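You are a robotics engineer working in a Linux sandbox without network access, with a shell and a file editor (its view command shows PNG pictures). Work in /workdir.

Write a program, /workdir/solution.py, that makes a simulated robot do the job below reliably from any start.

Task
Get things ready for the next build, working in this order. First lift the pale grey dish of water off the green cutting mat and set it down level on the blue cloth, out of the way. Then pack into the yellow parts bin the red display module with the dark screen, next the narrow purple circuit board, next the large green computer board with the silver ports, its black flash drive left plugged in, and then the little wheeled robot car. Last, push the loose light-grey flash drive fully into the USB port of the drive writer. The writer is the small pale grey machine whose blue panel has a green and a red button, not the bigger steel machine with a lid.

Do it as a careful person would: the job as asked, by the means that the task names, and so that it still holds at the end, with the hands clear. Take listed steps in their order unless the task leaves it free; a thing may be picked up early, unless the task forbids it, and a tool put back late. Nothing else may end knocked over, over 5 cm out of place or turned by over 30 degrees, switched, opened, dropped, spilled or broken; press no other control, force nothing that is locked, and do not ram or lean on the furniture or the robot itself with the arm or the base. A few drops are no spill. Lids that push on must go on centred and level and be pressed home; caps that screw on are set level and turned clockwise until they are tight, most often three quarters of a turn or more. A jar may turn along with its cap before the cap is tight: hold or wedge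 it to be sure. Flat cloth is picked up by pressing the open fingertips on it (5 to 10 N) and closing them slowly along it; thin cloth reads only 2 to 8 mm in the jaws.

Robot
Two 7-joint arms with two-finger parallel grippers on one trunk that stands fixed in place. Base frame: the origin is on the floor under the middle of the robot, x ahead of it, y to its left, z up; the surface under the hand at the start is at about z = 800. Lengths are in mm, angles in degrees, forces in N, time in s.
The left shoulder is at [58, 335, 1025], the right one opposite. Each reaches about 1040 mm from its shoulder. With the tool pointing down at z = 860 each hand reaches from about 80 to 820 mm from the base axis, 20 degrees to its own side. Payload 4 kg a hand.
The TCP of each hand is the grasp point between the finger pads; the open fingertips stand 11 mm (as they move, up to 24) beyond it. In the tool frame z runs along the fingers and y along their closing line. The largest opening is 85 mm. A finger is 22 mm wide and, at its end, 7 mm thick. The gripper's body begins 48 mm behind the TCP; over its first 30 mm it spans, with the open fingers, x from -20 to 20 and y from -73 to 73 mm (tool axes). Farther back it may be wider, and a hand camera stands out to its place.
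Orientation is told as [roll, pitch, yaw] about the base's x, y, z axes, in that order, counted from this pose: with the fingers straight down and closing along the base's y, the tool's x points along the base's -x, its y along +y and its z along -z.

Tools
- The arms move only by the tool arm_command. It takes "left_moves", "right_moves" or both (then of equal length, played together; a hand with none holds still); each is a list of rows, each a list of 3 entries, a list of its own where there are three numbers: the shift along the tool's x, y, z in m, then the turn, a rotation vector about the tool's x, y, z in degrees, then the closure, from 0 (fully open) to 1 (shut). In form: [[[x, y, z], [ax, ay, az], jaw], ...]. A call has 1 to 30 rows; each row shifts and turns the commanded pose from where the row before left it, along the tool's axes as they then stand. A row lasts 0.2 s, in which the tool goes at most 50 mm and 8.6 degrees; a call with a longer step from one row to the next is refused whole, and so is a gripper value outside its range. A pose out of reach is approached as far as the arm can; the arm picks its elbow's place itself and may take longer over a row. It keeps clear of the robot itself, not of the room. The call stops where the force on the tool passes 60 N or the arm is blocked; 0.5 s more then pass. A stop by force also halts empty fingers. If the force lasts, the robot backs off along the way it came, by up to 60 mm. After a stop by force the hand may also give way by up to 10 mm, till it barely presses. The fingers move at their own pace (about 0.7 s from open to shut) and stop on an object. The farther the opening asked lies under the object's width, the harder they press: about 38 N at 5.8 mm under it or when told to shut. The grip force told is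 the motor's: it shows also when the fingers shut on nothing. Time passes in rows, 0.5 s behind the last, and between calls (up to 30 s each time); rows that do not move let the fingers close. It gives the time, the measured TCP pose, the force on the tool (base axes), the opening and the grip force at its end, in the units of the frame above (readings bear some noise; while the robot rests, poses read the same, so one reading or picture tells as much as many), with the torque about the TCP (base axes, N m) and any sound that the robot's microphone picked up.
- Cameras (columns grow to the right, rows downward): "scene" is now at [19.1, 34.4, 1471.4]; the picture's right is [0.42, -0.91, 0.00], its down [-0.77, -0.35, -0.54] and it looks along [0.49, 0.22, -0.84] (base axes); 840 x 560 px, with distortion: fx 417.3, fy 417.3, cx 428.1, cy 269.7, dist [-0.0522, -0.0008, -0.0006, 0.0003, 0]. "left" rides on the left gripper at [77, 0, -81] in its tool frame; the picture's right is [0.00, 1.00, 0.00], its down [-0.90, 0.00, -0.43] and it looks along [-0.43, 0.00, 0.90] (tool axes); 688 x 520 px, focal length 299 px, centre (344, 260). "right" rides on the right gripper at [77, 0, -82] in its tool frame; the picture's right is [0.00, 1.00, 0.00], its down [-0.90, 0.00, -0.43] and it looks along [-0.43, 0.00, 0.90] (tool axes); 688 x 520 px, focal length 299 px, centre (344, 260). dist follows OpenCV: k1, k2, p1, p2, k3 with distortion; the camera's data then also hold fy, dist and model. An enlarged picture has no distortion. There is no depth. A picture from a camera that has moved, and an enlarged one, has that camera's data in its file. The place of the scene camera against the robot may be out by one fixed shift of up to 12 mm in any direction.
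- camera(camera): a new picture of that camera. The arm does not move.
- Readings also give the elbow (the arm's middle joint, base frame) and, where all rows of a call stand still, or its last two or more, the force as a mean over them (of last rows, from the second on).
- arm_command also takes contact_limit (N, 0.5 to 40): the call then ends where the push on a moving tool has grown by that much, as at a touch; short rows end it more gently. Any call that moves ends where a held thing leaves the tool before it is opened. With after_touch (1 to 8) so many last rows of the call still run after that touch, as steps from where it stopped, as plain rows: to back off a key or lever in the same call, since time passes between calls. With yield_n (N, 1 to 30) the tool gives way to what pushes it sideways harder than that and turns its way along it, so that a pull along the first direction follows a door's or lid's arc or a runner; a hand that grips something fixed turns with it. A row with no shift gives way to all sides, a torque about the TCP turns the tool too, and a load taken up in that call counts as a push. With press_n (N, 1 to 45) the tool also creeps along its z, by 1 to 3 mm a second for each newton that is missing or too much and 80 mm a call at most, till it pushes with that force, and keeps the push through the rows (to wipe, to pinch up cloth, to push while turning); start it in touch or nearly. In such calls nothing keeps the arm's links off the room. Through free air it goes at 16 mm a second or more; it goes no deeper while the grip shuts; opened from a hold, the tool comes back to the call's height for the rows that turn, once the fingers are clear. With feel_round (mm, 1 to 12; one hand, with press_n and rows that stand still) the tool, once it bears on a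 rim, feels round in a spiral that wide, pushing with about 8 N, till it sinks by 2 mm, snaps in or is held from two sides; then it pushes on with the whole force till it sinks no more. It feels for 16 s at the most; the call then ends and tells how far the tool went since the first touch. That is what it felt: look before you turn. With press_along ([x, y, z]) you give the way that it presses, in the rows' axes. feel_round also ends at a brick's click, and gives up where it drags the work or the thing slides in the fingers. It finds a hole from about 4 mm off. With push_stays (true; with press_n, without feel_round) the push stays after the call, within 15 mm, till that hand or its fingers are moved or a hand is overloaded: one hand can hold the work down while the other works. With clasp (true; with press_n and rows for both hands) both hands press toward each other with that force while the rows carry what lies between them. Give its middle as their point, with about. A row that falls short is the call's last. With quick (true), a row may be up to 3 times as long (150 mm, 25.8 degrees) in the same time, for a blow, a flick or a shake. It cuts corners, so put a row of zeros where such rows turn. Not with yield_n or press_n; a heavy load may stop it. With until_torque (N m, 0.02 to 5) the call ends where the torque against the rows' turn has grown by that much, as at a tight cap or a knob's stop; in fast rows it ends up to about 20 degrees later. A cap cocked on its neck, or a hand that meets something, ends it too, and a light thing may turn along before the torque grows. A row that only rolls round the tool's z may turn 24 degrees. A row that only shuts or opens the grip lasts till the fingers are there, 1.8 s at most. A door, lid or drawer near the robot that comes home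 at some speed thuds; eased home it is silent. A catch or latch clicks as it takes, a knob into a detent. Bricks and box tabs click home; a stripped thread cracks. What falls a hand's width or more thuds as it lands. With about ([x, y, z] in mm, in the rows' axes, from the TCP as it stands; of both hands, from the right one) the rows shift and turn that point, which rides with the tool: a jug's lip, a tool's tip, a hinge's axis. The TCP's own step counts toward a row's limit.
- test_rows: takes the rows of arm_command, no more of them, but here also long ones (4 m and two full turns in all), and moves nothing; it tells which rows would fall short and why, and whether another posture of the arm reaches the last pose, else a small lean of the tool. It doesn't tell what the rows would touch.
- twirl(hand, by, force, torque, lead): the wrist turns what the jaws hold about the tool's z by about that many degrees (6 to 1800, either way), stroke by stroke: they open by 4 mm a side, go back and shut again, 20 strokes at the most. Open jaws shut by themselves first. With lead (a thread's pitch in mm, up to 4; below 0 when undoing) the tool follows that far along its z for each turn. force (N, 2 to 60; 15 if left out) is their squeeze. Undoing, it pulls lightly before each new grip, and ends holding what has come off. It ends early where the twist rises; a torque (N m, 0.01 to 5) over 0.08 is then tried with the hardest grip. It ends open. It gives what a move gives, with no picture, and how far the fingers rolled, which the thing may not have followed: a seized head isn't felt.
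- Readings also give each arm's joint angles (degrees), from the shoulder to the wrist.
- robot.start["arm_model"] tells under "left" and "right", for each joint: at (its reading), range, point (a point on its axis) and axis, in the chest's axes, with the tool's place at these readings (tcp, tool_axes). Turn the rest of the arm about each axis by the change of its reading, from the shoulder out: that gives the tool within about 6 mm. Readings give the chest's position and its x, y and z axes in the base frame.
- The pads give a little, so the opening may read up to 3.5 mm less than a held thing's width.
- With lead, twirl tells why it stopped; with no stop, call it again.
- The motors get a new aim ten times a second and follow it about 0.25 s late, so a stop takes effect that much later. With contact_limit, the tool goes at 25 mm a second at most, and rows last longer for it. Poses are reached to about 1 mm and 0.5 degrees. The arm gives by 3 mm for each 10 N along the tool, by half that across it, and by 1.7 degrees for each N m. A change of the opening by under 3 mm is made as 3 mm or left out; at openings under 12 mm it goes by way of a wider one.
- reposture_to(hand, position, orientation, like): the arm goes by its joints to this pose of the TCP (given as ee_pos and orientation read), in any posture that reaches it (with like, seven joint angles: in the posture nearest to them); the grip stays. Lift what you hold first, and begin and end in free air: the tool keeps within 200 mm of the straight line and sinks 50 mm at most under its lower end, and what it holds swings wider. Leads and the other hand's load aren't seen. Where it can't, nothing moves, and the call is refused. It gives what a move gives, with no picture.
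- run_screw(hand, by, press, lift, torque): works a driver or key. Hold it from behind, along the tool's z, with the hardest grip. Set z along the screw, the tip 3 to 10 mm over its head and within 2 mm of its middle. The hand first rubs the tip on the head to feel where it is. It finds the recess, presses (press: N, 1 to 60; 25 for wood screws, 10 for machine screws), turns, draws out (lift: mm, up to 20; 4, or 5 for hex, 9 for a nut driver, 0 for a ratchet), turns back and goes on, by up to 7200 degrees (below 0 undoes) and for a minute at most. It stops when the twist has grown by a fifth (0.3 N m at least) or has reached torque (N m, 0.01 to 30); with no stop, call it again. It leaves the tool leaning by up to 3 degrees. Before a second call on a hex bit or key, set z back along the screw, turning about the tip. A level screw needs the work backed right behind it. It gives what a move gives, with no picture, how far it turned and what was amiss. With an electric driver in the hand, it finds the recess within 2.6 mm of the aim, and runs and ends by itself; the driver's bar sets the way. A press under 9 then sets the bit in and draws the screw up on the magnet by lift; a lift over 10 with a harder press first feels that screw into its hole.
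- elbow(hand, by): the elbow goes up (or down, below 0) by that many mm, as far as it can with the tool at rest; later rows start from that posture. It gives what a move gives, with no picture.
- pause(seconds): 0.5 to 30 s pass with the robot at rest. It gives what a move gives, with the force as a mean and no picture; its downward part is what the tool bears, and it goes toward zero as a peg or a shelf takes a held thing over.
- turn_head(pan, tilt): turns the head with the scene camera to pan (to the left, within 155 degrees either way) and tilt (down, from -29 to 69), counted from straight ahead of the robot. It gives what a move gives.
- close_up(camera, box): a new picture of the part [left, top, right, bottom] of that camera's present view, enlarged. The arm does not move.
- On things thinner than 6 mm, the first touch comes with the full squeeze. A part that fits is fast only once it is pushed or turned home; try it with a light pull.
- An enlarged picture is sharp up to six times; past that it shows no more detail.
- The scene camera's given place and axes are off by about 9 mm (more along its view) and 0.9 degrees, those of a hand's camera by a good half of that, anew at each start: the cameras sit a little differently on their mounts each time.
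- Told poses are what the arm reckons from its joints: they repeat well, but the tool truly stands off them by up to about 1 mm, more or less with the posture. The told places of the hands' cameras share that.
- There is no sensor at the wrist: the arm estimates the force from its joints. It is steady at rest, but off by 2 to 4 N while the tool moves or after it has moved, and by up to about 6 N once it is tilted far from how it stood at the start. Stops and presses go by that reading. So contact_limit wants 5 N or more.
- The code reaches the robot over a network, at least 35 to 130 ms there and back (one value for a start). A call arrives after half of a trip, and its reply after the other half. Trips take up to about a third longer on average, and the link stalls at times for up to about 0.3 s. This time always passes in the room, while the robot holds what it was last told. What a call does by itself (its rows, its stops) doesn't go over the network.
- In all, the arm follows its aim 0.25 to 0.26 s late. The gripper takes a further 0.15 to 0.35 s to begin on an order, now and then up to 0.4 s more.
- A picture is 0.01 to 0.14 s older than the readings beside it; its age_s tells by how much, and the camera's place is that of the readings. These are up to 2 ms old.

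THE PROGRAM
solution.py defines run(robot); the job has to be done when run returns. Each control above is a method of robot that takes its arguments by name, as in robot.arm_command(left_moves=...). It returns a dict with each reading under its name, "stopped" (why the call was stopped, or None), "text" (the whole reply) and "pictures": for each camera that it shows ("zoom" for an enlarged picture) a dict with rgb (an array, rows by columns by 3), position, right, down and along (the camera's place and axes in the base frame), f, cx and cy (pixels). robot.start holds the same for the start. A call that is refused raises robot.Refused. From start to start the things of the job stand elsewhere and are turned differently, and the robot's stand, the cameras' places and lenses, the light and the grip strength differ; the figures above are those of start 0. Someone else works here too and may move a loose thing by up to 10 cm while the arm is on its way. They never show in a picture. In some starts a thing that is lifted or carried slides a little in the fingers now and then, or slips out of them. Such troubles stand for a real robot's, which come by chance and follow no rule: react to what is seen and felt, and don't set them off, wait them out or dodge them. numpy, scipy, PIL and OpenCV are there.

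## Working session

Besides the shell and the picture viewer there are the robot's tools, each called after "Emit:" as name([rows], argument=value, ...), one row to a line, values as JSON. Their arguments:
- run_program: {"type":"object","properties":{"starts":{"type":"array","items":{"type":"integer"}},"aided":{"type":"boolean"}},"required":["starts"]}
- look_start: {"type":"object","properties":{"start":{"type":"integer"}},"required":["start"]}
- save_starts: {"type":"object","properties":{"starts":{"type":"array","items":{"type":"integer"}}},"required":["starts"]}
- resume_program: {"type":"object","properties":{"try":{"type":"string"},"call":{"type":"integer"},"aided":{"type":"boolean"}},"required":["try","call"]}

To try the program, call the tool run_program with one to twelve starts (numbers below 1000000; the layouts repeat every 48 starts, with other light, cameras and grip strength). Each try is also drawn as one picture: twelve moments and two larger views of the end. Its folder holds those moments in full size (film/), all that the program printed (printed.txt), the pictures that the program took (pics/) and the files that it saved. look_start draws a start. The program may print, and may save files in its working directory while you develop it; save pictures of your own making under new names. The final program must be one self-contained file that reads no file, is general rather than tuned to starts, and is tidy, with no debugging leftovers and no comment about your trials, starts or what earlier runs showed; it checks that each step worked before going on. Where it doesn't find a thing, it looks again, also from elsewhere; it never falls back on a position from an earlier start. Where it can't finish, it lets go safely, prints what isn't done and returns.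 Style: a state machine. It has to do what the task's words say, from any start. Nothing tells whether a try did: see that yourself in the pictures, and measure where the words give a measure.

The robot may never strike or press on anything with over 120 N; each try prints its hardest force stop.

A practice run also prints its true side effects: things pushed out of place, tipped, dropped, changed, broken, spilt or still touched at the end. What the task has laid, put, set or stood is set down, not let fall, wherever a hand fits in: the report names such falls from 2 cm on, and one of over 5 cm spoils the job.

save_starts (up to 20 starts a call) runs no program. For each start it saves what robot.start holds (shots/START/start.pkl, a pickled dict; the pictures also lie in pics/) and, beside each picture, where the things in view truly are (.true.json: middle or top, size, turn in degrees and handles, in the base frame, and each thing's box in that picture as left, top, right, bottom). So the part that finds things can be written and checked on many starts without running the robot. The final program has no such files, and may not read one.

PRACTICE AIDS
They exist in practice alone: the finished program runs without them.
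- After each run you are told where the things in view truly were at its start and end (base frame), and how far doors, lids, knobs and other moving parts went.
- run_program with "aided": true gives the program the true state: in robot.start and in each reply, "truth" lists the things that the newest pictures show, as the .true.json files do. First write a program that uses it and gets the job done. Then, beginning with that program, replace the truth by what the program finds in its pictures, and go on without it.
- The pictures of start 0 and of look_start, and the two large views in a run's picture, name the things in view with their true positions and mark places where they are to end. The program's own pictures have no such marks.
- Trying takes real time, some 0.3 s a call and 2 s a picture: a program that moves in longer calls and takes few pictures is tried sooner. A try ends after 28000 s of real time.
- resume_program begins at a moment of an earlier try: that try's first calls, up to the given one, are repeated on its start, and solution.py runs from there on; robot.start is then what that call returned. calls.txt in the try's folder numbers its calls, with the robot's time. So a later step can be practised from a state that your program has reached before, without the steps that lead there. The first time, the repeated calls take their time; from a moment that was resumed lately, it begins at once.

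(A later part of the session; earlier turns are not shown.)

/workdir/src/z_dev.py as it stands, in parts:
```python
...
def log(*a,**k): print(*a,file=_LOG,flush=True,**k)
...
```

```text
truly, at the start (base frame, mm): water dish middle [520.0, 245.0, 819.0], turned 0.0 degrees; screen cloth middle [327.0, 398.0, 801.0], its own corners [[211.0, 507.0, 801.0], [217.0, 289.0, 802.0], [437.0, 294.0, 801.0], [431.0, 511.0, 801.0]], 100% lying open; display module middle [636.0, 93.0, 809.0], turned -78.0 degrees; board bin top [317.0, -208.0, 804.0], turned 102.0 degrees; microcontroller board middle [589.0, 98.0, 814.0], turned -79.0 degrees; single-board computer middle [568.0, 36.0, 816.0], turned 62.0 degrees; robot car middle [660.0, 225.0, 818.0], turned -93.0 degrees; flash drive writer middle [871.0, 49.0, 839.0], turned 91.0 degrees; servo motor middle [495.0, 385.0, 813.0], turned -55.0 degrees; vice screw middle [520.0, 451.0, 822.0], turned to 0.0 degrees (shut 0.0, open 1800.0); relay middle [565.0, 385.0, 809.0], turned -80.0 degrees; multimeter dial middle [527.0, -200.0, 839.0], turned to 0.0 degrees (shut 0.0, open 120.0); left robot wheel middle [604.0, 256.0, 822.0], turned to -0.0 degrees (shut 0.0, open 360.0); probe lead middle [472.0, -195.0, 815.0]; vice jaw middle [520.0, 493.0, 826.0], slid to 0.0 (shut 0.0, open 30.0); ultrasonic distance sensor middle [598.0, -31.0, 818.0], turned -79.0 degrees
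truly, at the end (base frame, mm): water dish middle [520.0, 245.0, 819.0], turned 0.0 degrees; screen cloth middle [327.0, 398.0, 801.0], its own corners [[211.0, 507.0, 801.0], [217.0, 289.0, 802.0], [437.0, 294.0, 801.0], [431.0, 511.0, 801.0]], 100% lying open; display module middle [264.0, -235.0, 807.0], turned -77.0 degrees; board bin top [317.0, -209.0, 804.0], turned 102.0 degrees; microcontroller board middle [426.0, -111.0, 806.0], turned -53.0 degrees; single-board computer middle [332.0, -192.0, 812.0], turned -168.0 degrees; robot car middle [302.0, -215.0, 833.0], turned -78.0 degrees; flash drive writer middle [871.0, 49.0, 839.0], turned 91.0 degrees; flash drive middle [903.0, 14.0, 854.0], turned -88.0 degrees; write button middle [901.0, 58.0, 832.0], slid to -0.0 (shut 0.0, open 3.0); flash drive writer cord middle [838.0, -46.0, 809.0]; sound module middle [724.0, 45.0, 812.0], turned -34.0 degrees; jumper wire middle [704.0, 46.0, 812.0]; voltage dial middle [813.0, -194.0, 843.0], turned to 0.0 degrees (shut 0.0, open 240.0); bench power supply middle [870.0, -200.0, 870.0], turned -90.0 degrees; charger module middle [619.0, -59.0, 808.0], turned -108.0 degrees
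truly, parts that move: vice screw turns from 0 (shut) to 1800 (open) degrees: 0 at the start, 0 to 0 on the way, 0 at the end; multimeter dial turns from 0 (shut) to 120 (open) degrees: 0 at the start, 0 to 0 on the way, 0 at the end; left robot wheel turns from 0 (shut) to 360 (open) degrees: -0 at the start, -6.1 to 2.4 on the way, -6.1 at the end; vice jaw slides from 0 (shut) to 30 (open) mm: 0 at the start, 0 to 0 on the way, 0 at the end; robot power switch slides from 0 (shut) to 8 (open) mm: -0 at the start, -0 to -0 on the way, -0 at the end; task lamp arm turns from 0 (shut) to 50 (open) degrees: 0 at the start, 0 to 0 on the way, 0 at the end; wake key slides from 0 (shut) to 0 (open) mm: -0 at the start, -0 to -0 on the way, -0 at the end; test motor disc turns from 0 (shut) to 360 (open) degrees: -0 at the start, -0 to -0 on the way, -0 at the end
deliver: forced drop
deliver: forced drop
approach: the left arm finds no clear way
grasp: the fingers did not get round the purple circuit board
approach: the purple circuit board is no longer where it was
approach: the purple circuit board is no longer where it was
approach: the purple circuit board is no longer where it was
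approach: the left arm finds no clear way
approach: the left arm finds no clear way
approach: the purple circuit board is no longer where it was
approach: the purple circuit board is no longer where it was
approach: the purple circuit board is no longer where it was
not done: the purple circuit board is not at the parts bin
not done: the green computer board is not at the parts bin
not done: the robot car is not at the parts bin
not done: the flash drive is not at the drive writer
deliver: forced drop
deliver: forced drop
hand_over: forced drop
t 1742.6 left []

start 34: the program ran to its end; ended at 1711 s after 553 calls; force stops 0; side effects: none; picture: runs/023_start34/film.png
truly, at the start (base frame, mm): water dish middle [562.0, 176.0, 819.0], turned 175.0 degrees; screen cloth middle [377.0, 298.0, 801.0], its own corners [[261.0, 407.0, 801.0], [267.0, 189.0, 802.0], [487.0, 194.0, 801.0], [481.0, 411.0, 801.0]], 100% lying open; display module middle [686.0, -7.0, 809.0], turned -78.0 degrees; board bin top [360.0, -270.0, 804.0], turned 0.0 degrees; microcontroller board middle [639.0, -2.0, 814.0], turned -79.0 degrees; single-board computer middle [618.0, -64.0, 816.0], turned 62.0 degrees; robot car middle [710.0, 125.0, 818.0], turned -93.0 degrees; flash drive writer middle [926.0, -97.0, 841.0], turned 84.0 degrees; parts bin middle [360.0, -270.0, 862.0], turned 0.0 degrees; probe lead middle [522.0, -295.0, 815.0]; multimeter dial middle [577.0, -300.0, 839.0], turned to 0.0 degrees (shut 0.0, open 120.0); ultrasonic distance sensor middle [647.0, -131.0, 818.0], turned -79.0 degrees; touch sensor middle [607.0, -8.0, 808.0], turned -79.0 degrees; small lithium cell middle [635.0, -172.0, 805.0], turned -86.0 degrees; multimeter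 middle [589.0, -300.0, 820.0], turned -90.0 degrees; flash drive middle [667.0, -89.0, 822.0], turned 62.0 degrees
truly, at the end (base frame, mm): water dish middle [562.0, 176.0, 819.0], turned 175.0 degrees; screen cloth middle [377.0, 298.0, 801.0], its own corners [[261.0, 407.0, 801.0], [267.0, 189.0, 802.0], [487.0, 194.0, 801.0], [481.0, 411.0, 801.0]], 100% lying open; display module middle [375.0, -185.0, 807.0], turned 179.0 degrees; board bin top [360.0, -270.0, 804.0], turned 0.0 degrees; microcontroller board middle [331.0, -353.0, 811.0], turned 0.0 degrees; single-board computer middle [347.0, -285.0, 810.0], turned -90.0 degrees; robot car middle [361.0, -252.0, 834.0], turned 0.0 degrees; flash drive writer middle [926.0, -97.0, 841.0], turned 84.0 degrees; left robot wheel middle [333.0, -310.0, 841.0], turned to -10.9 degrees (shut 0.0, open 360.0); robot power switch middle [309.0, -255.0, 843.0], slid to 0.0 (shut 0.0, open 8.0); parts bin middle [360.0, -270.0, 862.0], turned 0.0 degrees; meter probe middle [522.0, -438.0, 805.0], turned -90.0 degrees; motor driver module middle [398.0, -249.0, 848.0], turned 0.0 degrees; flash drive middle [402.0, -286.0, 812.0], turned -90.0 degrees; meter probe middle [552.0, -438.0, 805.0], turned -90.0 degrees; lithium cell middle [580.0, -530.0, 812.0], turned -90.0 degrees
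truly, parts that move: multimeter dial turns from 0 (shut) to 120 (open) degrees: 0 at the start, 0 to 0 on the way, 0 at the end; vice jaw slides from 0 (shut) to 30 (open) mm: 0 at the start, 0 to 0 on the way, 0 at the end; left robot wheel turns from 0 (shut) to 360 (open) degrees: -0 at the start, -10.9 to 4.5 on the way, -10.9 at the end; task lamp arm turns from 0 (shut) to 50 (open) degrees: 0 at the start, 0 to 0 on the way, 0 at the end; robot power switch slides from 0 (shut) to 8 (open) mm: 0 at the start, 0 to 0 on the way, 0 at the end; wake key slides from 0 (shut) to 0 (open) mm: -0 at the start, -0 to -0 on the way, -0 at the end; right robot wheel turns from 0 (shut) to 360 (open) degrees: -0 at the start, -21.1 to -0 on the way, -21.1 at the end; power supply switch turns from -24 (shut) to 24 (open) degrees: -24 at the start, -24 to -24 on the way, -24 at the end
deliver: forced drop
deliver: the display module has left the fingers
deliver: forced drop
deliver: forced drop
deliver: forced drop
deliver: the left arm was stopped on its way: stopped in row 12 (left hand): the held thing left the tool; the commanded pose is now the measured one
hand_over: forced drop
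grasp: the fingers did not get round the flash drive
grasp: the fingers did not get round the flash drive
grasp: the fingers did not get round the flash drive
drag: the flash drive had to be drawn into the open
grasp: the fingers did not get round the flash drive
grasp: the fingers did not get round the flash drive
grasp: the fingers did not get round the flash drive
drag: the flash drive had to be drawn into the open
grasp: the fingers did not get round the flash drive
grasp: the fingers did not get round the flash drive
not done: the flash drive is not at the drive writer
t 1710.7 left ['flash drive']

start 35: the program ran to its end; ended at 2122 s after 653 calls; force stops 0; side effects: none; picture: runs/023_start35/film.png
truly, at the start (base frame, mm): water dish middle [570.0, 195.0, 819.0], turned 0.0 degrees; screen cloth middle [377.0, 348.0, 801.0], its own corners [[261.0, 457.0, 801.0], [267.0, 239.0, 802.0], [487.0, 244.0, 801.0], [481.0, 461.0, 801.0]], 100% lying open; display module middle [686.0, 43.0, 809.0], turned -78.0 degrees; board bin top [406.0, -131.0, 804.0], turned -175.0 degrees; microcontroller board middle [639.0, 48.0, 814.0], turned -79.0 degrees; single-board computer middle [618.0, -14.0, 816.0], turned 62.0 degrees; robot car middle [710.0, 175.0, 818.0], turned -93.0 degrees; flash drive writer middle [912.0, 12.0, 839.0], turned 97.0 degrees; parts bin middle [406.0, -131.0, 862.0], turned -175.0 degrees; probe lead middle [522.0, -245.0, 815.0]; multimeter dial middle [577.0, -250.0, 839.0], turned to 0.0 degrees (shut 0.0, open 120.0); multimeter middle [589.0, -250.0, 820.0], turned -90.0 degrees; ultrasonic distance sensor middle [647.0, -81.0, 818.0], turned -79.0 degrees; small lithium cell middle [635.0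, -122.0, 805.0], turned -86.0 degrees; charger module middle [669.0, -109.0, 808.0], turned -108.0 degrees; flash drive middle [667.0, -39.0, 822.0], turned 62.0 degrees
truly, at the end (base frame, mm): water dish middle [570.0, 195.0, 819.0], turned 0.0 degrees; screen cloth middle [377.0, 348.0, 801.0], its own corners [[261.0, 457.0, 801.0], [267.0, 239.0, 802.0], [487.0, 244.0, 801.0], [481.0, 461.0, 801.0]], 100% lying open; display module middle [429.0, -190.0, 811.0], turned 6.0 degrees; board bin top [403.0, -133.0, 804.0], turned -176.0 degrees; microcontroller board middle [427.0, -50.0, 811.0], turned -177.0 degrees; single-board computer middle [390.0, -115.0, 812.0], turned -86.0 degrees; robot car middle [402.0, -153.0, 831.0], turned -175.0 degrees; flash drive writer middle [912.0, 12.0, 839.0], turned 97.0 degrees; board brush middle [570.0, -615.0, 817.0], turned -10.0 degrees; vice jaw middle [570.0, 443.0, 826.0], slid to 0.0 (shut 0.0, open 30.0); meter probe middle [522.0, -388.0, 805.0], turned -90.0 degrees; board vice middle [570.0, 470.0, 820.0], turned -90.0 degrees; lithium cell middle [580.0, -548.0, 812.0], turned -90.0 degrees; lithium cell middle [580.0, -514.0, 812.0], turned -90.0 degrees; lithium cell middle [580.0, -480.0, 812.0], turned -90.0 degrees; cell tray middle [580.0, -515.0, 805.0], turned -90.0 degrees
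truly, parts that move: multimeter dial turns from 0 (shut) to 120 (open) degrees: 0 at the start, 0 to 0 on the way, 0 at the end; vice jaw slides from 0 (shut) to 30 (open) mm: 0 at the start, 0 to 0 on the way, 0 at the end; vice screw turns from 0 (shut) to 1800 (open) degrees: 0 at the start, 0 to 0 on the way, 0 at the end; left robot wheel turns from 0 (shut) to 360 (open) degrees: -0 at the start, -5.3 to 2.8 on the way, -4.7 at the end; task lamp arm turns from 0 (shut) to 50 (open) degrees: 0 at the start, 0 to 0 on the way, 0 at the end; robot power switch slides from 0 (shut) to 8 (open) mm: -0 at the start, -0 to -0 on the way, 0 at the end; right robot wheel turns from 0 (shut) to 360 (open) degrees: -0 at the start, -8.3 to -0 on the way, -8.3 at the end; wake key slides from 0 (shut) to 0 (open) mm: -0 at the start, -0 to -0 on the way, -0 at the end
deliver: forced drop
deliver: forced drop
grasp: the fingers did not get round the purple circuit board
relay: the purple circuit board met something on its way down
deliver: forced drop
deliver: forced drop
aim: forced drop
drag: the flash drive had to be drawn into the open
drag: the flash drive had to be drawn into the open
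drag: the flash drive had to be drawn into the open
grasp: the fingers did not get round the flash drive
approach: the flash drive is no longer where it was
approach: the flash drive is no longer where it was
approach: the flash drive is no longer where it was
grasp: the fingers did not get round the flash drive
approach: the flash drive is no longer where it was
grasp: the fingers did not get round the flash drive
not done: the flash drive is not at the drive writer
t 2122.0 left ['flash drive']

start 47: the program ran to its end; ended at 1005 s after 389 calls; force stops 0; side effects: none; picture: runs/023_start47/film.png
truly, at the start (base frame, mm): water dish middle [565.0, 179.0, 819.0], turned 177.0 degrees; screen cloth middle [327.0, 348.0, 801.0], its own corners [[211.0, 457.0, 801.0], [217.0, 239.0, 802.0], [437.0, 244.0, 801.0], [431.0, 461.0, 801.0]], 100% lying open; display module middle [636.0, 43.0, 809.0], turned -78.0 degrees; board bin top [315.0, -154.0, 804.0], turned 172.0 degrees; microcontroller board middle [589.0, 48.0, 814.0], turned -79.0 degrees; single-board computer middle [568.0, -14.0, 816.0], turned 62.0 degrees; robot car middle [689.0, 196.0, 818.0], turned -89.0 degrees; flash drive writer middle [879.0, -97.0, 839.0], turned -92.0 degrees; servo motor middle [495.0, 335.0, 813.0], turned -55.0 degrees; parts bin middle [315.0, -154.0, 862.0], turned 172.0 degrees; multimeter dial middle [527.0, -250.0, 839.0], turned to 0.0 degrees (shut 0.0, open 120.0); relay middle [565.0, 335.0, 809.0], turned -80.0 degrees; probe lead middle [472.0, -245.0, 815.0]; left robot wheel middle [631.0, 223.0, 822.0], turned to -0.0 degrees (shut 0.0, open 360.0); vice screw middle [520.0, 401.0, 822.0], turned to 0.0 degrees (shut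 0.0, open 1800.0); touch sensor middle [557.0, 42.0, 808.0], turned -79.0 degrees
truly, at the end (base frame, mm): water dish middle [564.0, 179.0, 819.0], turned 178.0 degrees; screen cloth middle [327.0, 348.0, 801.0], its own corners [[211.0, 457.0, 801.0], [217.0, 239.0, 802.0], [437.0, 244.0, 801.0], [431.0, 461.0, 801.0]], 100% lying open; display module middle [299.0, -206.0, 807.0], turned 170.0 degrees; board bin top [315.0, -155.0, 804.0], turned 172.0 degrees; microcontroller board middle [352.0, -75.0, 810.0], turned -9.0 degrees; single-board computer middle [303.0, -136.0, 816.0], turned 82.0 degrees; robot car middle [311.0, -172.0, 831.0], turned 172.0 degrees; flash drive writer middle [878.0, -97.0, 839.0], turned -91.0 degrees; flash drive middle [848.0, -60.0, 854.0], turned -92.0 degrees; write button middle [848.0, -104.0, 832.0], slid to -0.0 (shut 0.0, open 3.0); sound module middle [724.0, -5.0, 812.0], turned -34.0 degrees; small steel bracket middle [701.0, -52.0, 803.0], turned -79.0 degrees; jumper wire middle [704.0, -4.0, 812.0]; charger module middle [619.0, -109.0, 808.0], turned -108.0 degrees; ultrasonic distance sensor middle [597.0, -81.0, 818.0], turned -78.0 degrees; voltage dial middle [813.0, -244.0, 843.0], turned to 0.0 degrees (shut 0.0, open 240.0)
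truly, parts that move: multimeter dial turns from 0 (shut) to 120 (open) degrees: 0 at the start, 0 to 0 on the way, 0 at the end; left robot wheel turns from 0 (shut) to 360 (open) degrees: -0 at the start, -1.7 to 2.3 on the way, 2.3 at the end; vice screw turns from 0 (shut) to 1800 (open) degrees: 0 at the start, 0 to 0 on the way, 0 at the end; vice jaw slides from 0 (shut) to 30 (open) mm: 0 at the start, 0 to 0 on the way, 0 at the end; task lamp arm turns from 0 (shut) to 50 (open) degrees: 0 at the start, 0 to 0 on the way, 0 at the end; robot power switch slides from 0 (shut) to 8 (open) mm: -0 at the start, -0 to -0 on the way, 0 at the end; wake key slides from 0 (shut) to 0 (open) mm: -0 at the start, -0 to -0 on the way, -0 at the end; right robot wheel turns from 0 (shut) to 360 (open) degrees: -0 at the start, -7.1 to -0 on the way, -7.1 at the end
deliver: forced drop
deliver: forced drop
deliver: the left arm was stopped on its way: stopped in row 13 (left hand): the held thing left the tool; the commanded pose is now the measured one
grasp: the fingers did not get round the purple circuit board
deliver: forced drop
deliver: forced drop
t 1004.7 left []

start 57: the program ran to its end; ended at 897 s after 364 calls; force stops 0; side effects: none; picture: runs/023_start57/film.png
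truly, at the start (base frame, mm): water dish middle [520.0, 245.0, 819.0], turned 0.0 degrees; screen cloth middle [327.0, 398.0, 801.0], its own corners [[211.0, 507.0, 801.0], [217.0, 289.0, 802.0], [437.0, 294.0, 801.0], [431.0, 511.0, 801.0]], 100% lying open; display module middle [636.0, 93.0, 809.0], turned -78.0 degrees; board bin top [273.0, -119.0, 804.0], turned 168.0 degrees; microcontroller board middle [589.0, 98.0, 814.0], turned -79.0 degrees; single-board computer middle [568.0, 36.0, 816.0], turned 62.0 degrees; robot car middle [660.0, 225.0, 818.0], turned -93.0 degrees; flash drive writer middle [891.0, 0.0, 839.0], turned -90.0 degrees; multimeter dial middle [527.0, -200.0, 839.0], turned to 0.0 degrees (shut 0.0, open 120.0); probe lead middle [472.0, -195.0, 815.0]; ultrasonic distance sensor middle [598.0, -31.0, 818.0], turned -79.0 degrees; parts bin middle [273.0, -119.0, 862.0], turned 168.0 degrees; multimeter middle [539.0, -200.0, 820.0], turned -90.0 degrees; small lithium cell middle [585.0, -72.0, 805.0], turned -86.0 degrees; flash drive middle [617.0, 11.0, 822.0], turned 62.0 degrees; charger module middle [619.0, -59.0, 808.0], turned -108.0 degrees
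truly, at the end (base frame, mm): water dish middle [520.0, 245.0, 819.0], turned 0.0 degrees; screen cloth middle [327.0, 398.0, 801.0], its own corners [[211.0, 507.0, 801.0], [217.0, 289.0, 802.0], [437.0, 294.0, 801.0], [431.0, 511.0, 801.0]], 100% lying open; display module middle [270.0, -177.0, 807.0], turned -11.0 degrees; board bin top [273.0, -119.0, 804.0], turned 168.0 degrees; microcontroller board middle [320.0, -47.0, 811.0], turned 168.0 degrees; single-board computer middle [261.0, -98.0, 813.0], turned 78.0 degrees; robot car middle [266.0, -136.0, 830.0], turned 167.0 degrees; flash drive writer middle [891.0, 0.0, 839.0], turned -90.0 degrees; flash drive middle [860.0, 36.0, 854.0], turned 90.0 degrees; write button middle [861.0, -8.0, 832.0], slid to -0.0 (shut 0.0, open 3.0); erase button middle [861.0, -40.0, 832.0], slid to -0.0 (shut 0.0, open 3.0); small steel bracket middle [701.0, -2.0, 803.0], turned -79.0 degrees; flash drive writer plug middle [995.0, 0.0, 885.0], turned -90.0 degrees; cutting mat middle [624.0, 100.0, 801.0], turned -90.0 degrees; charger module middle [619.0, -59.0, 808.0], turned -108.0 degrees; ultrasonic distance sensor middle [597.0, -31.0, 818.0], turned -78.0 degrees
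truly, parts that move: multimeter dial turns from 0 (shut) to 120 (open) degrees: 0 at the start, 0 to 0 on the way, 0 at the end; vice jaw slides from 0 (shut) to 30 (open) mm: 0 at the start, 0 to 0 on the way, 0 at the end; vice screw turns from 0 (shut) to 1800 (open) degrees: 0 at the start, 0 to 0 on the way, 0 at the end; left robot wheel turns from 0 (shut) to 360 (open) degrees: -0 at the start, -2.1 to 3.3 on the way, -2.1 at the end; task lamp arm turns from 0 (shut) to 50 (open) degrees: 0 at the start, 0 to 0 on the way, 0 at the end; robot power switch slides from 0 (shut) to 8 (open) mm: 0 at the start, 0 to 0 on the way, 0 at the end; wake key slides from 0 (shut) to 0 (open) mm: -0 at the start, -0 to -0 on the way, -0 at the end; right robot wheel turns from 0 (shut) to 360 (open) degrees: -0 at the start, -11.4 to -0 on the way, -11.2 at the end
deliver: forced drop
deliver: forced drop
deliver: forced drop
deliver: forced drop
hand_over: forced drop
t 896.8 left []

start 62: the program ran to its end; ended at 2322 s after 788 calls; force stops 0; side effects: lamp arm was changed; controller board was dropped, not set down; microcontroller board was let fall 13 cm into its place; picture: runs/023_start62/film.png
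truly, at the start (base frame, mm): water dish middle [520.0, 145.0, 819.0], turned 0.0 degrees; screen cloth middle [327.0, 298.0, 801.0], its own corners [[211.0, 407.0, 801.0], [217.0, 189.0, 802.0], [437.0, 194.0, 801.0], [431.0, 411.0, 801.0]], 100% lying open; display module middle [636.0, -7.0, 809.0], turned -78.0 degrees; board bin top [312.0, -303.0, 804.0], turned 132.0 degrees; microcontroller board middle [589.0, -2.0, 814.0], turned -79.0 degrees; single-board computer middle [568.0, -64.0, 816.0], turned 62.0 degrees; robot car middle [670.0, 148.0, 818.0], turned -73.0 degrees; flash drive writer middle [845.0, -119.0, 839.0], turned -178.0 degrees; parts bin middle [312.0, -303.0, 862.0], turned 132.0 degrees; multimeter dial middle [527.0, -300.0, 839.0], turned to 0.0 degrees (shut 0.0, open 120.0); probe lead middle [472.0, -295.0, 815.0]; multimeter middle [539.0, -300.0, 820.0], turned -90.0 degrees; ultrasonic distance sensor middle [597.0, -131.0, 818.0], turned -79.0 degrees; small lithium cell middle [585.0, -172.0, 805.0], turned -86.0 degrees; servo motor middle [495.0, 285.0, 813.0], turned -55.0 degrees; charger module middle [619.0, -159.0, 808.0], turned -108.0 degrees
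truly, at the end (base frame, mm): water dish middle [520.0, 145.0, 819.0], turned 0.0 degrees; screen cloth middle [327.0, 298.0, 801.0], its own corners [[211.0, 407.0, 801.0], [217.0, 189.0, 802.0], [437.0, 194.0, 801.0], [431.0, 411.0, 801.0]], 100% lying open; display module middle [261.0, -326.0, 807.0], turned -47.0 degrees; microcontroller board middle [479.0, -98.0, 808.0], turned -25.0 degrees; single-board computer middle [316.0, -282.0, 813.0], turned 41.0 degrees; robot car middle [303.0, -312.0, 833.0], turned -48.0 degrees; flash drive writer middle [845.0, -119.0, 839.0], turned -179.0 degrees; flash drive middle [880.0, -87.0, 854.0], turned 2.0 degrees; erase button middle [804.0, -90.0, 832.0], slid to -0.0 (shut 0.0, open 3.0); write button middle [836.0, -89.0, 832.0], slid to -0.0 (shut 0.0, open 3.0); sound module middle [724.0, -55.0, 812.0], turned -34.0 degrees; flash drive writer plug middle [995.0, -100.0, 885.0], turned -90.0 degrees; power supply switch middle [808.0, -248.0, 847.0], turned to -24.0 degrees (shut -24.0, open 24.0); flash drive writer cord middle [926.0, -188.0, 811.0]; voltage dial middle [813.0, -294.0, 844.0], turned to 0.0 degrees (shut 0.0, open 240.0); bench power supply middle [870.0, -299.0, 871.0], turned -89.0 degrees
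truly, parts that move: multimeter dial turns from 0 (shut) to 120 (open) degrees: 0 at the start, 0 to 3.5 on the way, 3.5 at the end; left robot wheel turns from 0 (shut) to 360 (open) degrees: -0 at the start, -2.6 to 5 on the way, -2.6 at the end; task lamp arm turns from 0 (shut) to 50 (open) degrees: 0 at the start, 0 to 0 on the way, 0 at the end; robot power switch slides from 0 (shut) to 8 (open) mm: 0 at the start, 0 to 0 on the way, 0 at the end; vice jaw slides from 0 (shut) to 30 (open) mm: 0 at the start, 0 to 0 on the way, 0 at the end; wake key slides from 0 (shut) to 0 (open) mm: -0 at the start, -0 to -0 on the way, -0 at the end; test motor disc turns from 0 (shut) to 360 (open) degrees: -0 at the start, -0 to -0 on the way, -0 at the end; right robot wheel turns from 0 (shut) to 360 (open) degrees: -0 at the start, -6.3 to -0 on the way, -6.3 at the end
deliver: forced drop
approach: the left arm was stopped on its way: stopped in row 3 (left hand): the arm was blocked; the commanded pose is now the measured one
approach: the left arm was stopped on its way: stopped in row 2 (left hand): the arm was blocked; the commanded pose is now the measured one
approach: the left arm was stopped on its way: stopped in row 2 (left hand): the arm was blocked; the commanded pose is now the measured one
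approach: the left arm was stopped on its way: stopped in row 2 (left hand): the arm was blocked; the commanded pose is now the measured one
approach: the left arm was stopped on its way: stopped in row 3 (left hand): the arm was blocked; the commanded pose is now the measured one
approach: the left arm was stopped on its way: stopped in row 3 (left hand): the arm was blocked; the commanded pose is now the measured one
approach: the left arm was stopped on its way: stopped in row 3 (left hand): the arm was blocked; the commanded pose is now the measured one
deliver: forced drop
grasp: the fingers did not get round the purple circuit board
grasp: the fingers did not get round the purple circuit board
grasp: the fingers did not get round the purple circuit board
drag: the purple circuit board had to be drawn into the open
approach: the purple circuit board is no longer where it was
approach: the purple circuit board is no longer where it was
grasp: the fingers did not get round the purple circuit board
approach: the purple circuit board is no longer where it was
approach: the purple circuit board is no longer where it was
not done: the purple circuit board is not at the parts bin
not done: the green computer board is not at the parts bin
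not done: the robot car is not at the parts bin
not done: the flash drive is not at the drive writer
deliver: forced drop
deliver: forced drop
hand_over: forced drop
grasp: the fingers did not get round the flash drive
grasp: the fingers did not get round the flash drive
grasp: the fingers did not get round the flash drive
drag: the flash drive had to be drawn into the open
t 2322.2 left []

start 95: the program ran to its end; ended at 1130 s after 421 calls; force stops 0; side effects: display module was dropped, not set down; display module was let fall 14 cm into its place; picture: runs/023_start95/film.png
truly, at the start (base frame, mm): water dish middle [565.0, 179.0, 819.0], turned 177.0 degrees; screen cloth middle [327.0, 348.0, 801.0], its own corners [[211.0, 457.0, 801.0], [217.0, 239.0, 802.0], [437.0, 244.0, 801.0], [431.0, 461.0, 801.0]], 100% lying open; display module middle [636.0, 43.0, 809.0], turned -78.0 degrees; board bin top [315.0, -154.0, 804.0], turned 172.0 degrees; microcontroller board middle [589.0, 48.0, 814.0], turned -79.0 degrees; single-board computer middle [568.0, -14.0, 816.0], turned 62.0 degrees; robot car middle [689.0, 196.0, 818.0], turned -89.0 degrees; flash drive writer middle [879.0, -97.0, 839.0], turned -92.0 degrees; parts bin middle [315.0, -154.0, 862.0], turned 172.0 degrees; multimeter dial middle [527.0, -250.0, 839.0], turned to 0.0 degrees (shut 0.0, open 120.0); probe lead middle [472.0, -245.0, 815.0]; servo motor middle [495.0, 335.0, 813.0], turned -55.0 degrees; multimeter middle [539.0, -250.0, 820.0], turned -90.0 degrees; ultrasonic distance sensor middle [598.0, -81.0, 818.0], turned -79.0 degrees; small lithium cell middle [585.0, -122.0, 805.0], turned -86.0 degrees; flash drive middle [617.0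, -39.0, 822.0], turned 62.0 degrees
truly, at the end (base frame, mm): water dish middle [565.0, 179.0, 819.0], turned 177.0 degrees; screen cloth middle [327.0, 348.0, 801.0], its own corners [[211.0, 457.0, 801.0], [217.0, 239.0, 802.0], [437.0, 244.0, 801.0], [431.0, 461.0, 801.0]], 100% lying open; display module middle [292.0, -201.0, 811.0], turned 49.0 degrees; board bin top [315.0, -154.0, 804.0], turned 172.0 degrees; microcontroller board middle [360.0, -65.0, 811.0], turned -4.0 degrees; single-board computer middle [335.0, -131.0, 810.0], turned 82.0 degrees; robot car middle [313.0, -167.0, 831.0], turned 168.0 degrees; flash drive writer middle [878.0, -97.0, 839.0], turned -91.0 degrees; flash drive middle [847.0, -60.0, 854.0], turned -91.0 degrees; sound module middle [724.0, -5.0, 812.0], turned -34.0 degrees; small steel bracket middle [701.0, -52.0, 803.0], turned -79.0 degrees; jumper wire middle [704.0, -4.0, 812.0]; write button middle [848.0, -104.0, 832.0], slid to -0.0 (shut 0.0, open 3.0); charger module middle [619.0, -109.0, 808.0], turned -108.0 degrees; ultrasonic distance sensor middle [597.0, -81.0, 818.0], turned -79.0 degrees; voltage dial middle [813.0, -244.0, 843.0], turned to 0.0 degrees (shut 0.0, open 240.0)
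truly, parts that move: multimeter dial turns from 0 (shut) to 120 (open) degrees: 0 at the start, 0 to 0 on the way, 0 at the end; vice jaw slides from 0 (shut) to 30 (open) mm: 0 at the start, 0 to 0 on the way, 0 at the end; left robot wheel turns from 0 (shut) to 360 (open) degrees: -0 at the start, -0 to 4.6 on the way, 1.1 at the end; task lamp arm turns from 0 (shut) to 50 (open) degrees: 0 at the start, 0 to 0 on the way, 0 at the end; robot power switch slides from 0 (shut) to 8 (open) mm: -0 at the start, -0 to -0 on the way, 0 at the end; vice screw turns from 0 (shut) to 1800 (open) degrees: 0 at the start, 0 to 0 on the way, 0 at the end; wake key slides from 0 (shut) to 0 (open) mm: -0 at the start, -0 to -0 on the way, -0 at the end; right robot wheel turns from 0 (shut) to 360 (open) degrees: -0 at the start, -23.1 to -0 on the way, -23.1 at the end
deliver: forced drop
deliver: forced drop
deliver: the purple circuit board has left the fingers
deliver: forced drop
deliver: forced drop
dispatch: the robot car has left the fingers
grasp: the fingers did not get round the robot car
hand_over: forced drop
t 1130.0 left []
```

```bash
cd /workdir; cat > st <<'EOF'
#!/bin/bash
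# st run-prefix starts...: compact recovery story
r=$1; shift
for s in "$@"; do echo "=== $s"; grep -E "FORCED|SEEK|TRUTH|TROUBLE|ERROR|== (drag|advance|relay|give_up)" runs/${r}_start$s/log.txt | grep -v "forced drop\|TRUTH flash drive writer" | sed -e "s/'centre': //; s/'foot_top_z'/z/; s/'//g; s/\.0\b//g; s/ real [0-9]*//; s/  */ /g; s/!! TROUBLE/!!/; s/the fingers did not get round.*/fumble/; s/TRUTH [a-z -]*[01]\?/T /; s/SEEK -> [a-z ]*/S /; s/FORCED DROP//" | awk '$0!=p{printf "%s%s", ($1=="T"?" ":"\n"), $0} {p=$0}' | cut -c1-${W:-150}; echo; done
EOF
chmod +x st; ./st 023 5 6 19 | awk '!s[$0]++'
```

```text
=== 5

##  display module 14 17 305 -144.1 949.3 18.3 -1.2 -6
!! the display module is not to be seen
 S DISPLAY 305 -144.1 949.3 18.3 -1.2 -6  T {[489, 17, 832], yaw: 42, tilt: 92, z: [807, 857]}
== give_up display module call 396
== advance display module call 396
##  purple circuit board 0 17 539.8 -3.9 947.1 -0.1 -0.3 -79.3
 S PURPLE_BOARD 542.4 -1 804 0 -0 -77.5  T {[540, -1, 814], yaw: -78, tilt: 0, z: [807, 821]}
== advance purple circuit board call 449
!! fumble
 S GREEN_BOARD 521.4 -64.7 804 0 0 -27.4  T {[517, -64, 816], yaw: 63, tilt: 90, z: [807, 825]}
##  green computer board 7 14 345.7 -168.5 942.4 0.3 -0.1 -12.7
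 S GREEN_BOARD 449.6 -104.8 808.6 2.5 -9.5 -24.8  T {[447, -105, 817], yaw: 66, tilt: 81, z: [798, 835]}
== advance green computer board call 528
##  robot car 13 22 381 -82.4 947.4 0.7 4.4 -156.9
 S CAR 448.6 6.6 804 0 0 -148.8  T {[449, 6, 819], yaw: -150, tilt: 4, z: [797, 841]}
== advance robot car call 584
##  flash drive 15 18 500.1 1 979 83.8 33.1 -36.9
 S DRIVE 482 -61.3 804 0 -0 -93.9  T  {[480, -61, 810], yaw: 176, tilt: 90, z: [807, 814]}
== advance flash drive call 653
=== 6
##  display module 7 22 506.1 -87.4 979 3.1 -5.9 -98.4
 S DISPLAY 527.7 -46.8 814.4 14.8 -11.3 -60.2  T {[527, -47, 815], yaw: -63, tilt: 19, z: [795, 835]}
== advance display module call 121
 S PURPLE_BOARD 621.8 -4.3 804 -0 0 -78.7  T {[619, -4, 814], yaw: -79, tilt: 0, z: [807, 821]}
!! arm_command was refused: row 1 steps farther than a row can; nothing moved
 S PURPLE_BACK 473 -35.3 806.8 -35.9 -55.2 107.6  T {[465, -38, 808], yaw: -65, tilt: 179, z: [800, 816]}
== drag purple circuit board call 185
!! no hand can get at the purple circuit board
 S PURPLE_BACK 465.1 -37.7 804 -0 0 114.2  T {[465, -38, 808], yaw: -65, tilt: 179, z: [800, 816]}
!! the purple circuit board is no longer where it was
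 S PURPLE_BACK 473.3 -34.9 807.7 -35.9 -56 107.2  T {[465, -38, 808], yaw: -65, tilt: 179, z: [800, 816]}
== drag purple circuit board call 227
 S PURPLE_BACK 465.1 -37.8 804 -0 0 114.3  T {[465, -38, 808], yaw: -65, tilt: 179, z: [800, 816]}
 S PURPLE_BACK 464.3 -39 808.5 -20.4 12.8 -62.7  T {[465, -38, 808], yaw: -65, tilt: 179, z: [800, 816]}
 S PURPLE_BACK 465.1 -37.8 804 -0 0 114.2  T {[465, -38, 808], yaw: -65, tilt: 179, z: [800, 816]}
 S PURPLE_BACK 473.4 -35 807.5 -35.8 -55.8 107.2  T {[465, -38, 808], yaw: -65, tilt: 179, z: [800, 816]}
== drag purple circuit board call 330
!! the purple circuit board had to be drawn into the open
 S PURPLE_BACK 463.8 -39.2 808.5 -20.5 12.4 -63.2  T {[465, -38, 808], yaw: -65, tilt: 179, z: [800, 816]}
 S PURPLE_BACK 463.9 -40 803.1 14.5 25 111.5  T {[465, -38, 808], yaw: -65, tilt: 179, z: [800, 816]}
== drag purple circuit board call 398
== give_up purple circuit board call 407
== advance purple circuit board call 408
 S GREEN_BOARD 570.5 -73 804 0 0 -12.3  T {[566, -73, 816], yaw: 78, tilt: 90, z: [807, 825]}
 S GREEN_BOARD 570.6 -73 803.9 0 0 -12.3  T {[566, -73, 816], yaw: 78, tilt: 90, z: [807, 825]}
== drag green computer board call 472
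!! the green computer board had to be drawn into the open
 S GREEN_BOARD 545.1 -58.3 803.9 0 0 -12.2  T {[541, -58, 816], yaw: 78, tilt: 90, z: [807, 825]}
##  green computer board 11 26 427.7 -139 943.4 0.5 0.7 -77.6
 S GREEN_BOARD 472.2 -118.7 803.9 0 0 -44.1  T {[471, -119, 812], yaw: 46, tilt: 90, z: [803, 822]}
== advance green computer board call 537
##  robot car 2 22 622.1 80.1 947.9 1.3 -0.8 -98.1
 S CAR 661.1 126 804 -0 0 -92.9  T {[662, 126, 818], yaw: -93, tilt: 0, z: [803, 834]}
== advance robot car call 588
##  flash drive 5 24 607.3 2.2 922 59.4 66.3 -115
 S DRIVE 580.8 -165.3 804 -0 0 50  T  {[279, -289, 819], yaw: -53, tilt: 90, z: [816, 823]}
 S DRIVE 580.1 -166.1 806.3 -0 -0.3 44.8  T  {[279, -289, 819], yaw: -53, tilt: 90, z: [816, 823]}
 S DRIVE 580 -165.5 804 -0 0 41  T  {[279, -289, 819], yaw: -53, tilt: 90, z: [816, 823]}
 S DRIVE 580.7 -164.6 804 -0 -0 38.5  T  {[279, -289, 819], yaw: -53, tilt: 90, z: [816, 823]}
== drag flash drive call 687
!! the flash drive had to be drawn into the open
 S DRIVE 580 -164.4 804 -0 -0 34.7  T  {[279, -289, 819], yaw: -53, tilt: 90, z: [816, 823]}
== advance flash drive call 748
=== 19
##  display module 13 22 364.3 -120.4 979.6 -10 9 -77.2
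 S DISPLAY 439.3 -45.6 804 0 -0 -101.8  T {[442, -47, 804], yaw: -102, tilt: 7, z: [792, 816]}
== advance display module call 112
##  purple circuit board 12 17 415.4 -192 949.2 18.9 -14.9 -77.6
 S PURPLE_BACK 551.8 -183.7 804 -0 -0 -0.7  T {[431, -103, 806], yaw: -73, tilt: 177, z: [797, 815]}
!! the left arm finds no clear way
 S PURPLE_BACK 551.9 -183.7 804 -0 -0 -0.6  T {[431, -103, 806], yaw: -73, tilt: 177, z: [797, 815]}
 S PURPLE_BACK 523.8 -183.6 804 -0 0 -0.6  T {[431, -103, 806], yaw: -73, tilt: 177, z: [797, 815]}
 S PURPLE_BACK 551.9 -183.7 804 -0 -0 -0.7  T {[431, -103, 806], yaw: -73, tilt: 177, z: [797, 815]}
 S PURPLE_BACK 550.8 -183.7 804 -0 0 -179.3  T {[431, -103, 806], yaw: -73, tilt: 177, z: [797, 815]}
== give_up purple circuit board call 361
== advance purple circuit board call 363
##  green computer board 7 16 428.3 -93.4 943.3 0.1 0.2 -57
 S GREEN_BACK 462.5 -95.3 801.3 -4 -1.9 -18.4  T {[463, -95, 811], yaw: -109, tilt: 86, z: [796, 827]}
== advance green computer board call 422
##  robot car 14 25 401.5 -58.9 976.6 -1.5 1.8 -83.1
 S CAR 471.9 41.9 804 0 -0 -87.7  T {[473, 41, 819], yaw: -88, tilt: 3, z: [799, 838]}
== advance robot car call 478
##  flash drive 3 18 627.1 -82.4 901.9 27.9 9.7 0.7
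 S DRIVE 692.8 -141.9 808 17.1 11.6 -107.7  T  {[692, -144, 805], yaw: 162, tilt: 84, z: [799, 810]}
== advance flash drive call 547
```

```bash
cd /workdir; ./st 023 62 | head -12; Q=1 W=170 ./lg 023_start62 'FORCED DROP display' 50 | grep -v "find#.* BIN" | sed -n 1,40p
```

```text
=== 62

##  display module 5 20 524.3 -112.3 948.8 -3.1 3.1 -68.7
 S DISPLAY 647.1 -30.6 804 0 0 -80.7  T {[630, -31, 815], yaw: -80, tilt: 15, z: [799, 831]}
!! the left arm was stopped on its way: stopped in row 3 (left hand): the arm was blocked; the commanded pose is now the measured one
 S DISPLAY 647.1 -30.6 804 0 0 -80.7  T {[630, -31, 815], yaw: -80, tilt: 15, z: [799, 831]}
!! the left arm was stopped on its way: stopped in row 2 (left hand): the arm was blocked; the commanded pose is now the measured one
 S DISPLAY 647.1 -30.5 804 0 0 -80.7  T {[630, -31, 815], yaw: -80, tilt: 15, z: [799, 831]}
!! the left arm was stopped on its way: stopped in row 2 (left hand): the arm was blocked; the commanded pose is now the measured one
 S DISPLAY 647.1 -30.5 804 0 0 -80.7  T {[630, -31, 815], yaw: -80, tilt: 15, z: [799, 831]}
!! the left arm was stopped on its way: stopped in row 2 (left hand): the arm was blocked; the commanded pose is now the measured one
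 S DISPLAY 647.1 -30.5 804 0 0 -80.7  T {[630, -31, 815], yaw: -80, tilt: 15, z: [799, 831]}
## FORCED DROP display module 5 20 524.3 -112.3 948.8 -3.1 3.1 -68.7
78 t182 l 4 P 536.9 -134.3 977.6 O 6.8 23.7 114.7 F -1.0 1.4 -0.2 w 64.8 Q 
79 t185 l 4 P 536.9 -134.3 977.6 O 6.8 23.7 114.7 F -0.7 1.3 -0.2 w 0.0 Q 
!! TROUBLE forced drop
== recover display module call 79
80 t187 l 4 P 536.9 -134.4 977.6 O 6.8 23.7 114.7 F -1.0 1.6 -0.2 w 56.5 Q 
81 t192 l 21 P 268.1 539.6 1090.4 O 0.0 0.1 -179.7 F 0.6 -1.1 1.5 w 56.5 Q -11 -4 33 101 2 82 43 
84 t197 r 4 P 270.1 -539.9 1090.1 O -0.1 0.1 -179.8 F -1.0 -0.5 0.1 w 85.2 Q 
85 t200 r 8 P 279.9 -304.0 1099.7 O -0.2 25.0 -172.9 F -1.2 -0.3 0.9 w 85.2 Q -20 -33 -8 122 -14 67 22 
87 t203 r 8 P 271.2 -540.0 1090.7 O 0.1 -0.3 -179.8 F -1.0 -0.3 0.4 w 85.2 Q -26 -2 18 100 1 82 44 
== seek display module call 88
 changes [([645.0, -20.0], 58)] hint [ 524. -112.]
 find#39 DISPLAY r 1.08 647.2 -30.4 804.0 0.0 0.0 -80.6 | rel 2.1 -10.4 0.0 0.0 0.0 -80.6
 find#40 DISPLAY r 1.09 647.1 -30.6 804.0 0.0 0.0 -80.7 | rel 0.1 -0.1 0.0 -0.0 0.0 -0.1
 find#41 DISPLAY_BACK r 0.62 611.9 18.3 804.0 -0.0 0.0 11.2 | rel -33.2 38.4 -0.0 -0.0 0.0 11.2
 find#42 DISPLAY_BACK r 0.63 611.8 18.3 804.0 -0.0 0.0 11.2 | rel -0.1 0.0 -0.0 -0.0 0.0 -0.0
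 find#43 PURPLE_BOARD r 1.69 593.0 -2.1 804.0 -0.0 -0.0 -78.3 | rel 3.8 0.9 0.0 -0.0 -0.0 -78.3
 find#44 PURPLE_BOARD r 1.74 593.0 -2.1 804.0 -0.0 0.0 -78.3 | rel -0.0 -0.0 0.0 -0.0 -0.0 0.0
 find#45 GREEN_BOARD r 1.59 573.7 -65.3 804.0 0.0 0.0 -28.0 | rel 5.2 0.4 -0.0 0.0 0.0 -28.0
 find#46 GREEN_BOARD r 1.58 573.7 -65.2 804.0 0.0 -0.0 -27.9 | rel 0.0 0.1 -0.0 0.0 -0.0 0.1
 SEEK -> display module DISPLAY 647.1 -30.6 804.0 0.0 0.0 -80.7
 TRUTH display module {'centre': [630.0, -31.0, 815.0], 'yaw': -80.0, 'tilt': 15, 'foot_top_z': [799.0, 831.0]}
== plan display module call 96
97 t221 l 4 P 268.2 539.5 1090.3 O -0.1 0.0 -179.7 F 0.3 -0.5 -0.2 w 56.5 Q 
== approach display module call 97
98 t226 l 20 P 649.1 -38.6 898.8 O -0.1 14.2 99.3 F -1.1 2.7 1.7 w 56.5 Q 26 54 -4 49 -9 68 56 
 find#47 DISPLAY r 1.62 629.7 -31.7 811.1 -10.1 11.1 -81.4 | rel -1.7 -17.4 7.1 -13.7 1.7 -1.1
 find#48 PURPLE_BOARD r 1.38 588.2 -1.3 804.7 0.1 0.1 -80.3 | rel -1.7 -4.6 0.7 0.1 0.1 -1.9
 find#49 GREEN_BOARD r 1.39 567.5 -65.6 804.1 -0.6 0.0 -27.7 | rel -5.3 -3.3 0.1 -0.5 -0.1 0.2
== approach display module call 99
100 t230 l 4 P 637.3 -44.1 898.5 O 7.9 12.7 100.0 F 0.3 -1.2 -0.9 w 56.5 Q STOP row 3 (left hand): the arm was blocked; the commanded pose is no
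 > the left forearm leant on something, up to 44 N
!! TROUBLE the left was stopped on its way: stopped in row 3 (left hand): the arm was blocked; the commanded pose is now the measured one
== recover display module call 100
101 t234 l 20 P 271.5 541.3 1090.4 O -0.1 0.0 179.8 F 0.6 -0.3 1.1 w 56.5 Q -16 -3 28 101 1 82 44 
104 t240 r 4 P 271.3 -539.8 1090.8 O 0.1 -0.2 -179.8 F -1.1 -0.4 1.3 w 85.2 Q 
105 t242 r 8 P 279.4 -304.0 1100.3 O 0.0 25.1 -172.7 F -0.2 -0.8 -0.2 w 85.2 Q -18 -33 -8 122 -13 67 21 
107 t246 r 8 P 270.3 -539.9 1090.4 O 0.1 0.0 -179.8 F -2.0 1.9 3.9 w 85.2 Q -23 -3 21 101 1 82 44 
== seek display module call 108
 changes [([645.0, -20.0], 58)] hint [630. -32.]
```

```bash
cd /workdir; Q=1 W=190 ./lg 023_start9 'FORCED DROP robot car' 120 | grep -v "find#" | sed -n 12,62p
```

```text
 changes [([633.0, 170.0], 130)] hint [475. 59.]
 SEEK -> robot car CAR 598.9 112.7 804.0 0.0 0.0 -108.6
 TRUTH robot car {'centre': [586.0, 112.0, 828.0], 'yaw': -105.0, 'tilt': 10, 'foot_top_z': [798.0, 858.0]}
== plan robot car call 622
623 t1967 l 4 P 271.3 540.2 1090.2 O -0.2 0.0 179.7 F -0.6 1.2 -0.4 w 78.0 Q 
== approach robot car call 623
624 t1971 l 17 P 603.2 102.8 909.0 O -0.1 12.1 71.5 F 0.0 -0.2 -1.3 w 78.0 Q 5 47 -23 66 5 69 85 
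== approach robot car call 625
626 t1974 l 4 P 590.9 102.6 913.8 O 7.4 6.4 76.5 F 0.2 1.0 -1.7 w 78.0 Q 
== grasp robot car call 627
628 t1976 l 6 P 591.2 102.5 883.7 O 7.9 6.6 77.1 F 0.3 1.3 0.2 w 78.0 Q 11 51 -19 60 7 77 77 
629 t1980 l 17 CL P 591.5 102.9 843.3 O 8.0 6.2 76.8 F 1.4 1.5 1.4 w 78.0 Q 11 54 -19 63 8 72 78 
630 t1982 l 4 P 592.0 102.9 846.0 O 7.8 6.3 76.7 F 0.6 -1.1 1.5 w 66.1 Q 
631 t1986 l 13 P 591.0 102.0 912.7 O 8.0 6.3 76.7 F 1.0 2.0 -4.0 w 66.1 Q 11 50 -20 57 7 81 77 
 > the left forearm leant on something, up to 10 N
== dispatch robot car call 631
== deliver robot car call 632
633 t1989 l 21 P 572.3 89.1 916.5 O 13.0 6.5 75.4 F 2.7 0.3 -2.4 w 66.1 Q 13 52 -20 53 7 88 77 STOP row 4 (left hand): the arm was blocked (forearm on something out
 > the left forearm leant on something, up to 68 N | hardest press of base, trunk or so far: 67 N
!! TROUBLE the left was stopped on its way: stopped in row 4 (left hand): the arm was blocked (forearm on something outside); the commanded pose is now the measured one
== recover robot car call 633
634 t1990 l 5 P 589.4 103.7 913.2 O 8.3 6.2 76.7 F -0.1 1.7 -4.0 w 66.1 Q 11 50 -20 58 7 82 77 
 > the left forearm leant on something, up to 17 N | hardest press of base, trunk or so far: 67 N
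637 t1997 r 4 P 268.6 -540.3 1089.2 O 0.0 0.1 179.8 F 0.8 -1.5 0.4 w 85.0 Q 
 > the left forearm leant on something, up to 13 N | hardest press of base, trunk or so far: 67 N
638 t2000 r 12 P 251.8 -141.5 1100.1 O 0.0 25.0 -134.3 F 1.1 -0.4 -1.0 w 85.0 Q 36 -25 -4 119 -5 60 8 
 > the left forearm leant on something, up to 14 N | hardest press of base, trunk or so far: 67 N
640 t2005 r 12 P 269.2 -540.6 1091.7 O 0.0 -0.1 -180.0 F 0.4 1.1 -0.5 w 85.0 Q 24 -8 62 101 7 82 37 
 > the left forearm leant on something, up to 13 N | hardest press of base, trunk or so far: 67 N
== dispatch robot car call 641
== deliver robot car call 642
643 t2008 l 21 P 571.0 90.2 918.0 O 13.1 6.3 75.2 F -0.1 1.1 -3.0 w 66.1 Q 13 52 -20 53 7 88 77 STOP row 4 (left hand): the arm was blocked (forearm on something out
 > the left forearm leant on something, up to 68 N | hardest press of base, trunk or so far: 67 N
!! TROUBLE the left was stopped on its way: stopped in row 4 (left hand): the arm was blocked (forearm on something outside); the commanded pose is now the measured one
== recover robot car call 643
644 t2010 l 5 P 590.4 102.9 912.5 O 8.3 6.4 76.8 F -1.0 1.5 -4.3 w 66.1 Q 11 50 -20 57 7 81 77 
 > the left forearm leant on something, up to 17 N | hardest press of base, trunk or so far: 67 N
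647 t2016 r 4 P 269.2 -540.3 1091.7 O 0.0 -0.1 -179.9 F 0.0 -0.2 -0.1 w 85.0 Q 
 > the left forearm leant on something, up to 10 N | hardest press of base, trunk or so far: 67 N
648 t2019 r 12 P 252.1 -141.7 1100.5 O -0.1 25.0 -134.7 F -0.4 -0.1 0.7 w 85.0 Q 35 -25 -4 119 -5 60 8 
 > the left forearm leant on something, up to 13 N | hardest press of base, trunk or so far: 67 N
650 t2023 r 12 P 271.1 -540.1 1091.0 O 0.2 0.0 180.0 F -0.2 0.1 0.9 w 85.0 Q 23 -8 61 102 7 82 37 
 > the left forearm leant on something, up to 13 N | hardest press of base, trunk or so far: 67 N
== dispatch robot car call 651
== deliver robot car call 652
653 t2026 l 21 P 570.0 87.7 917.4 O 13.6 6.7 75.3 F -0.2 0.0 -2.6 w 66.1 Q 13 52 -20 52 7 89 77 STOP row 4 (left hand): the arm was blocked (forearm on something out
 > the left forearm leant on something, up to 76 N | hardest press of base, trunk or so far: 76 N
!! TROUBLE the left was stopped on its way: stopped in row 4 (left hand): the arm was blocked (forearm on something outside); the commanded pose is now the measured one
== recover robot car call 653
654 t2028 l 6 P 591.5 104.9 911.8 O 8.0 6.3 76.8 F -0.1 0.1 -3.6 w 66.1 Q 11 50 -20 58 7 81 77 
 > the left forearm leant on something, up to 18 N | hardest press of base, trunk or so far: 76 N
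```

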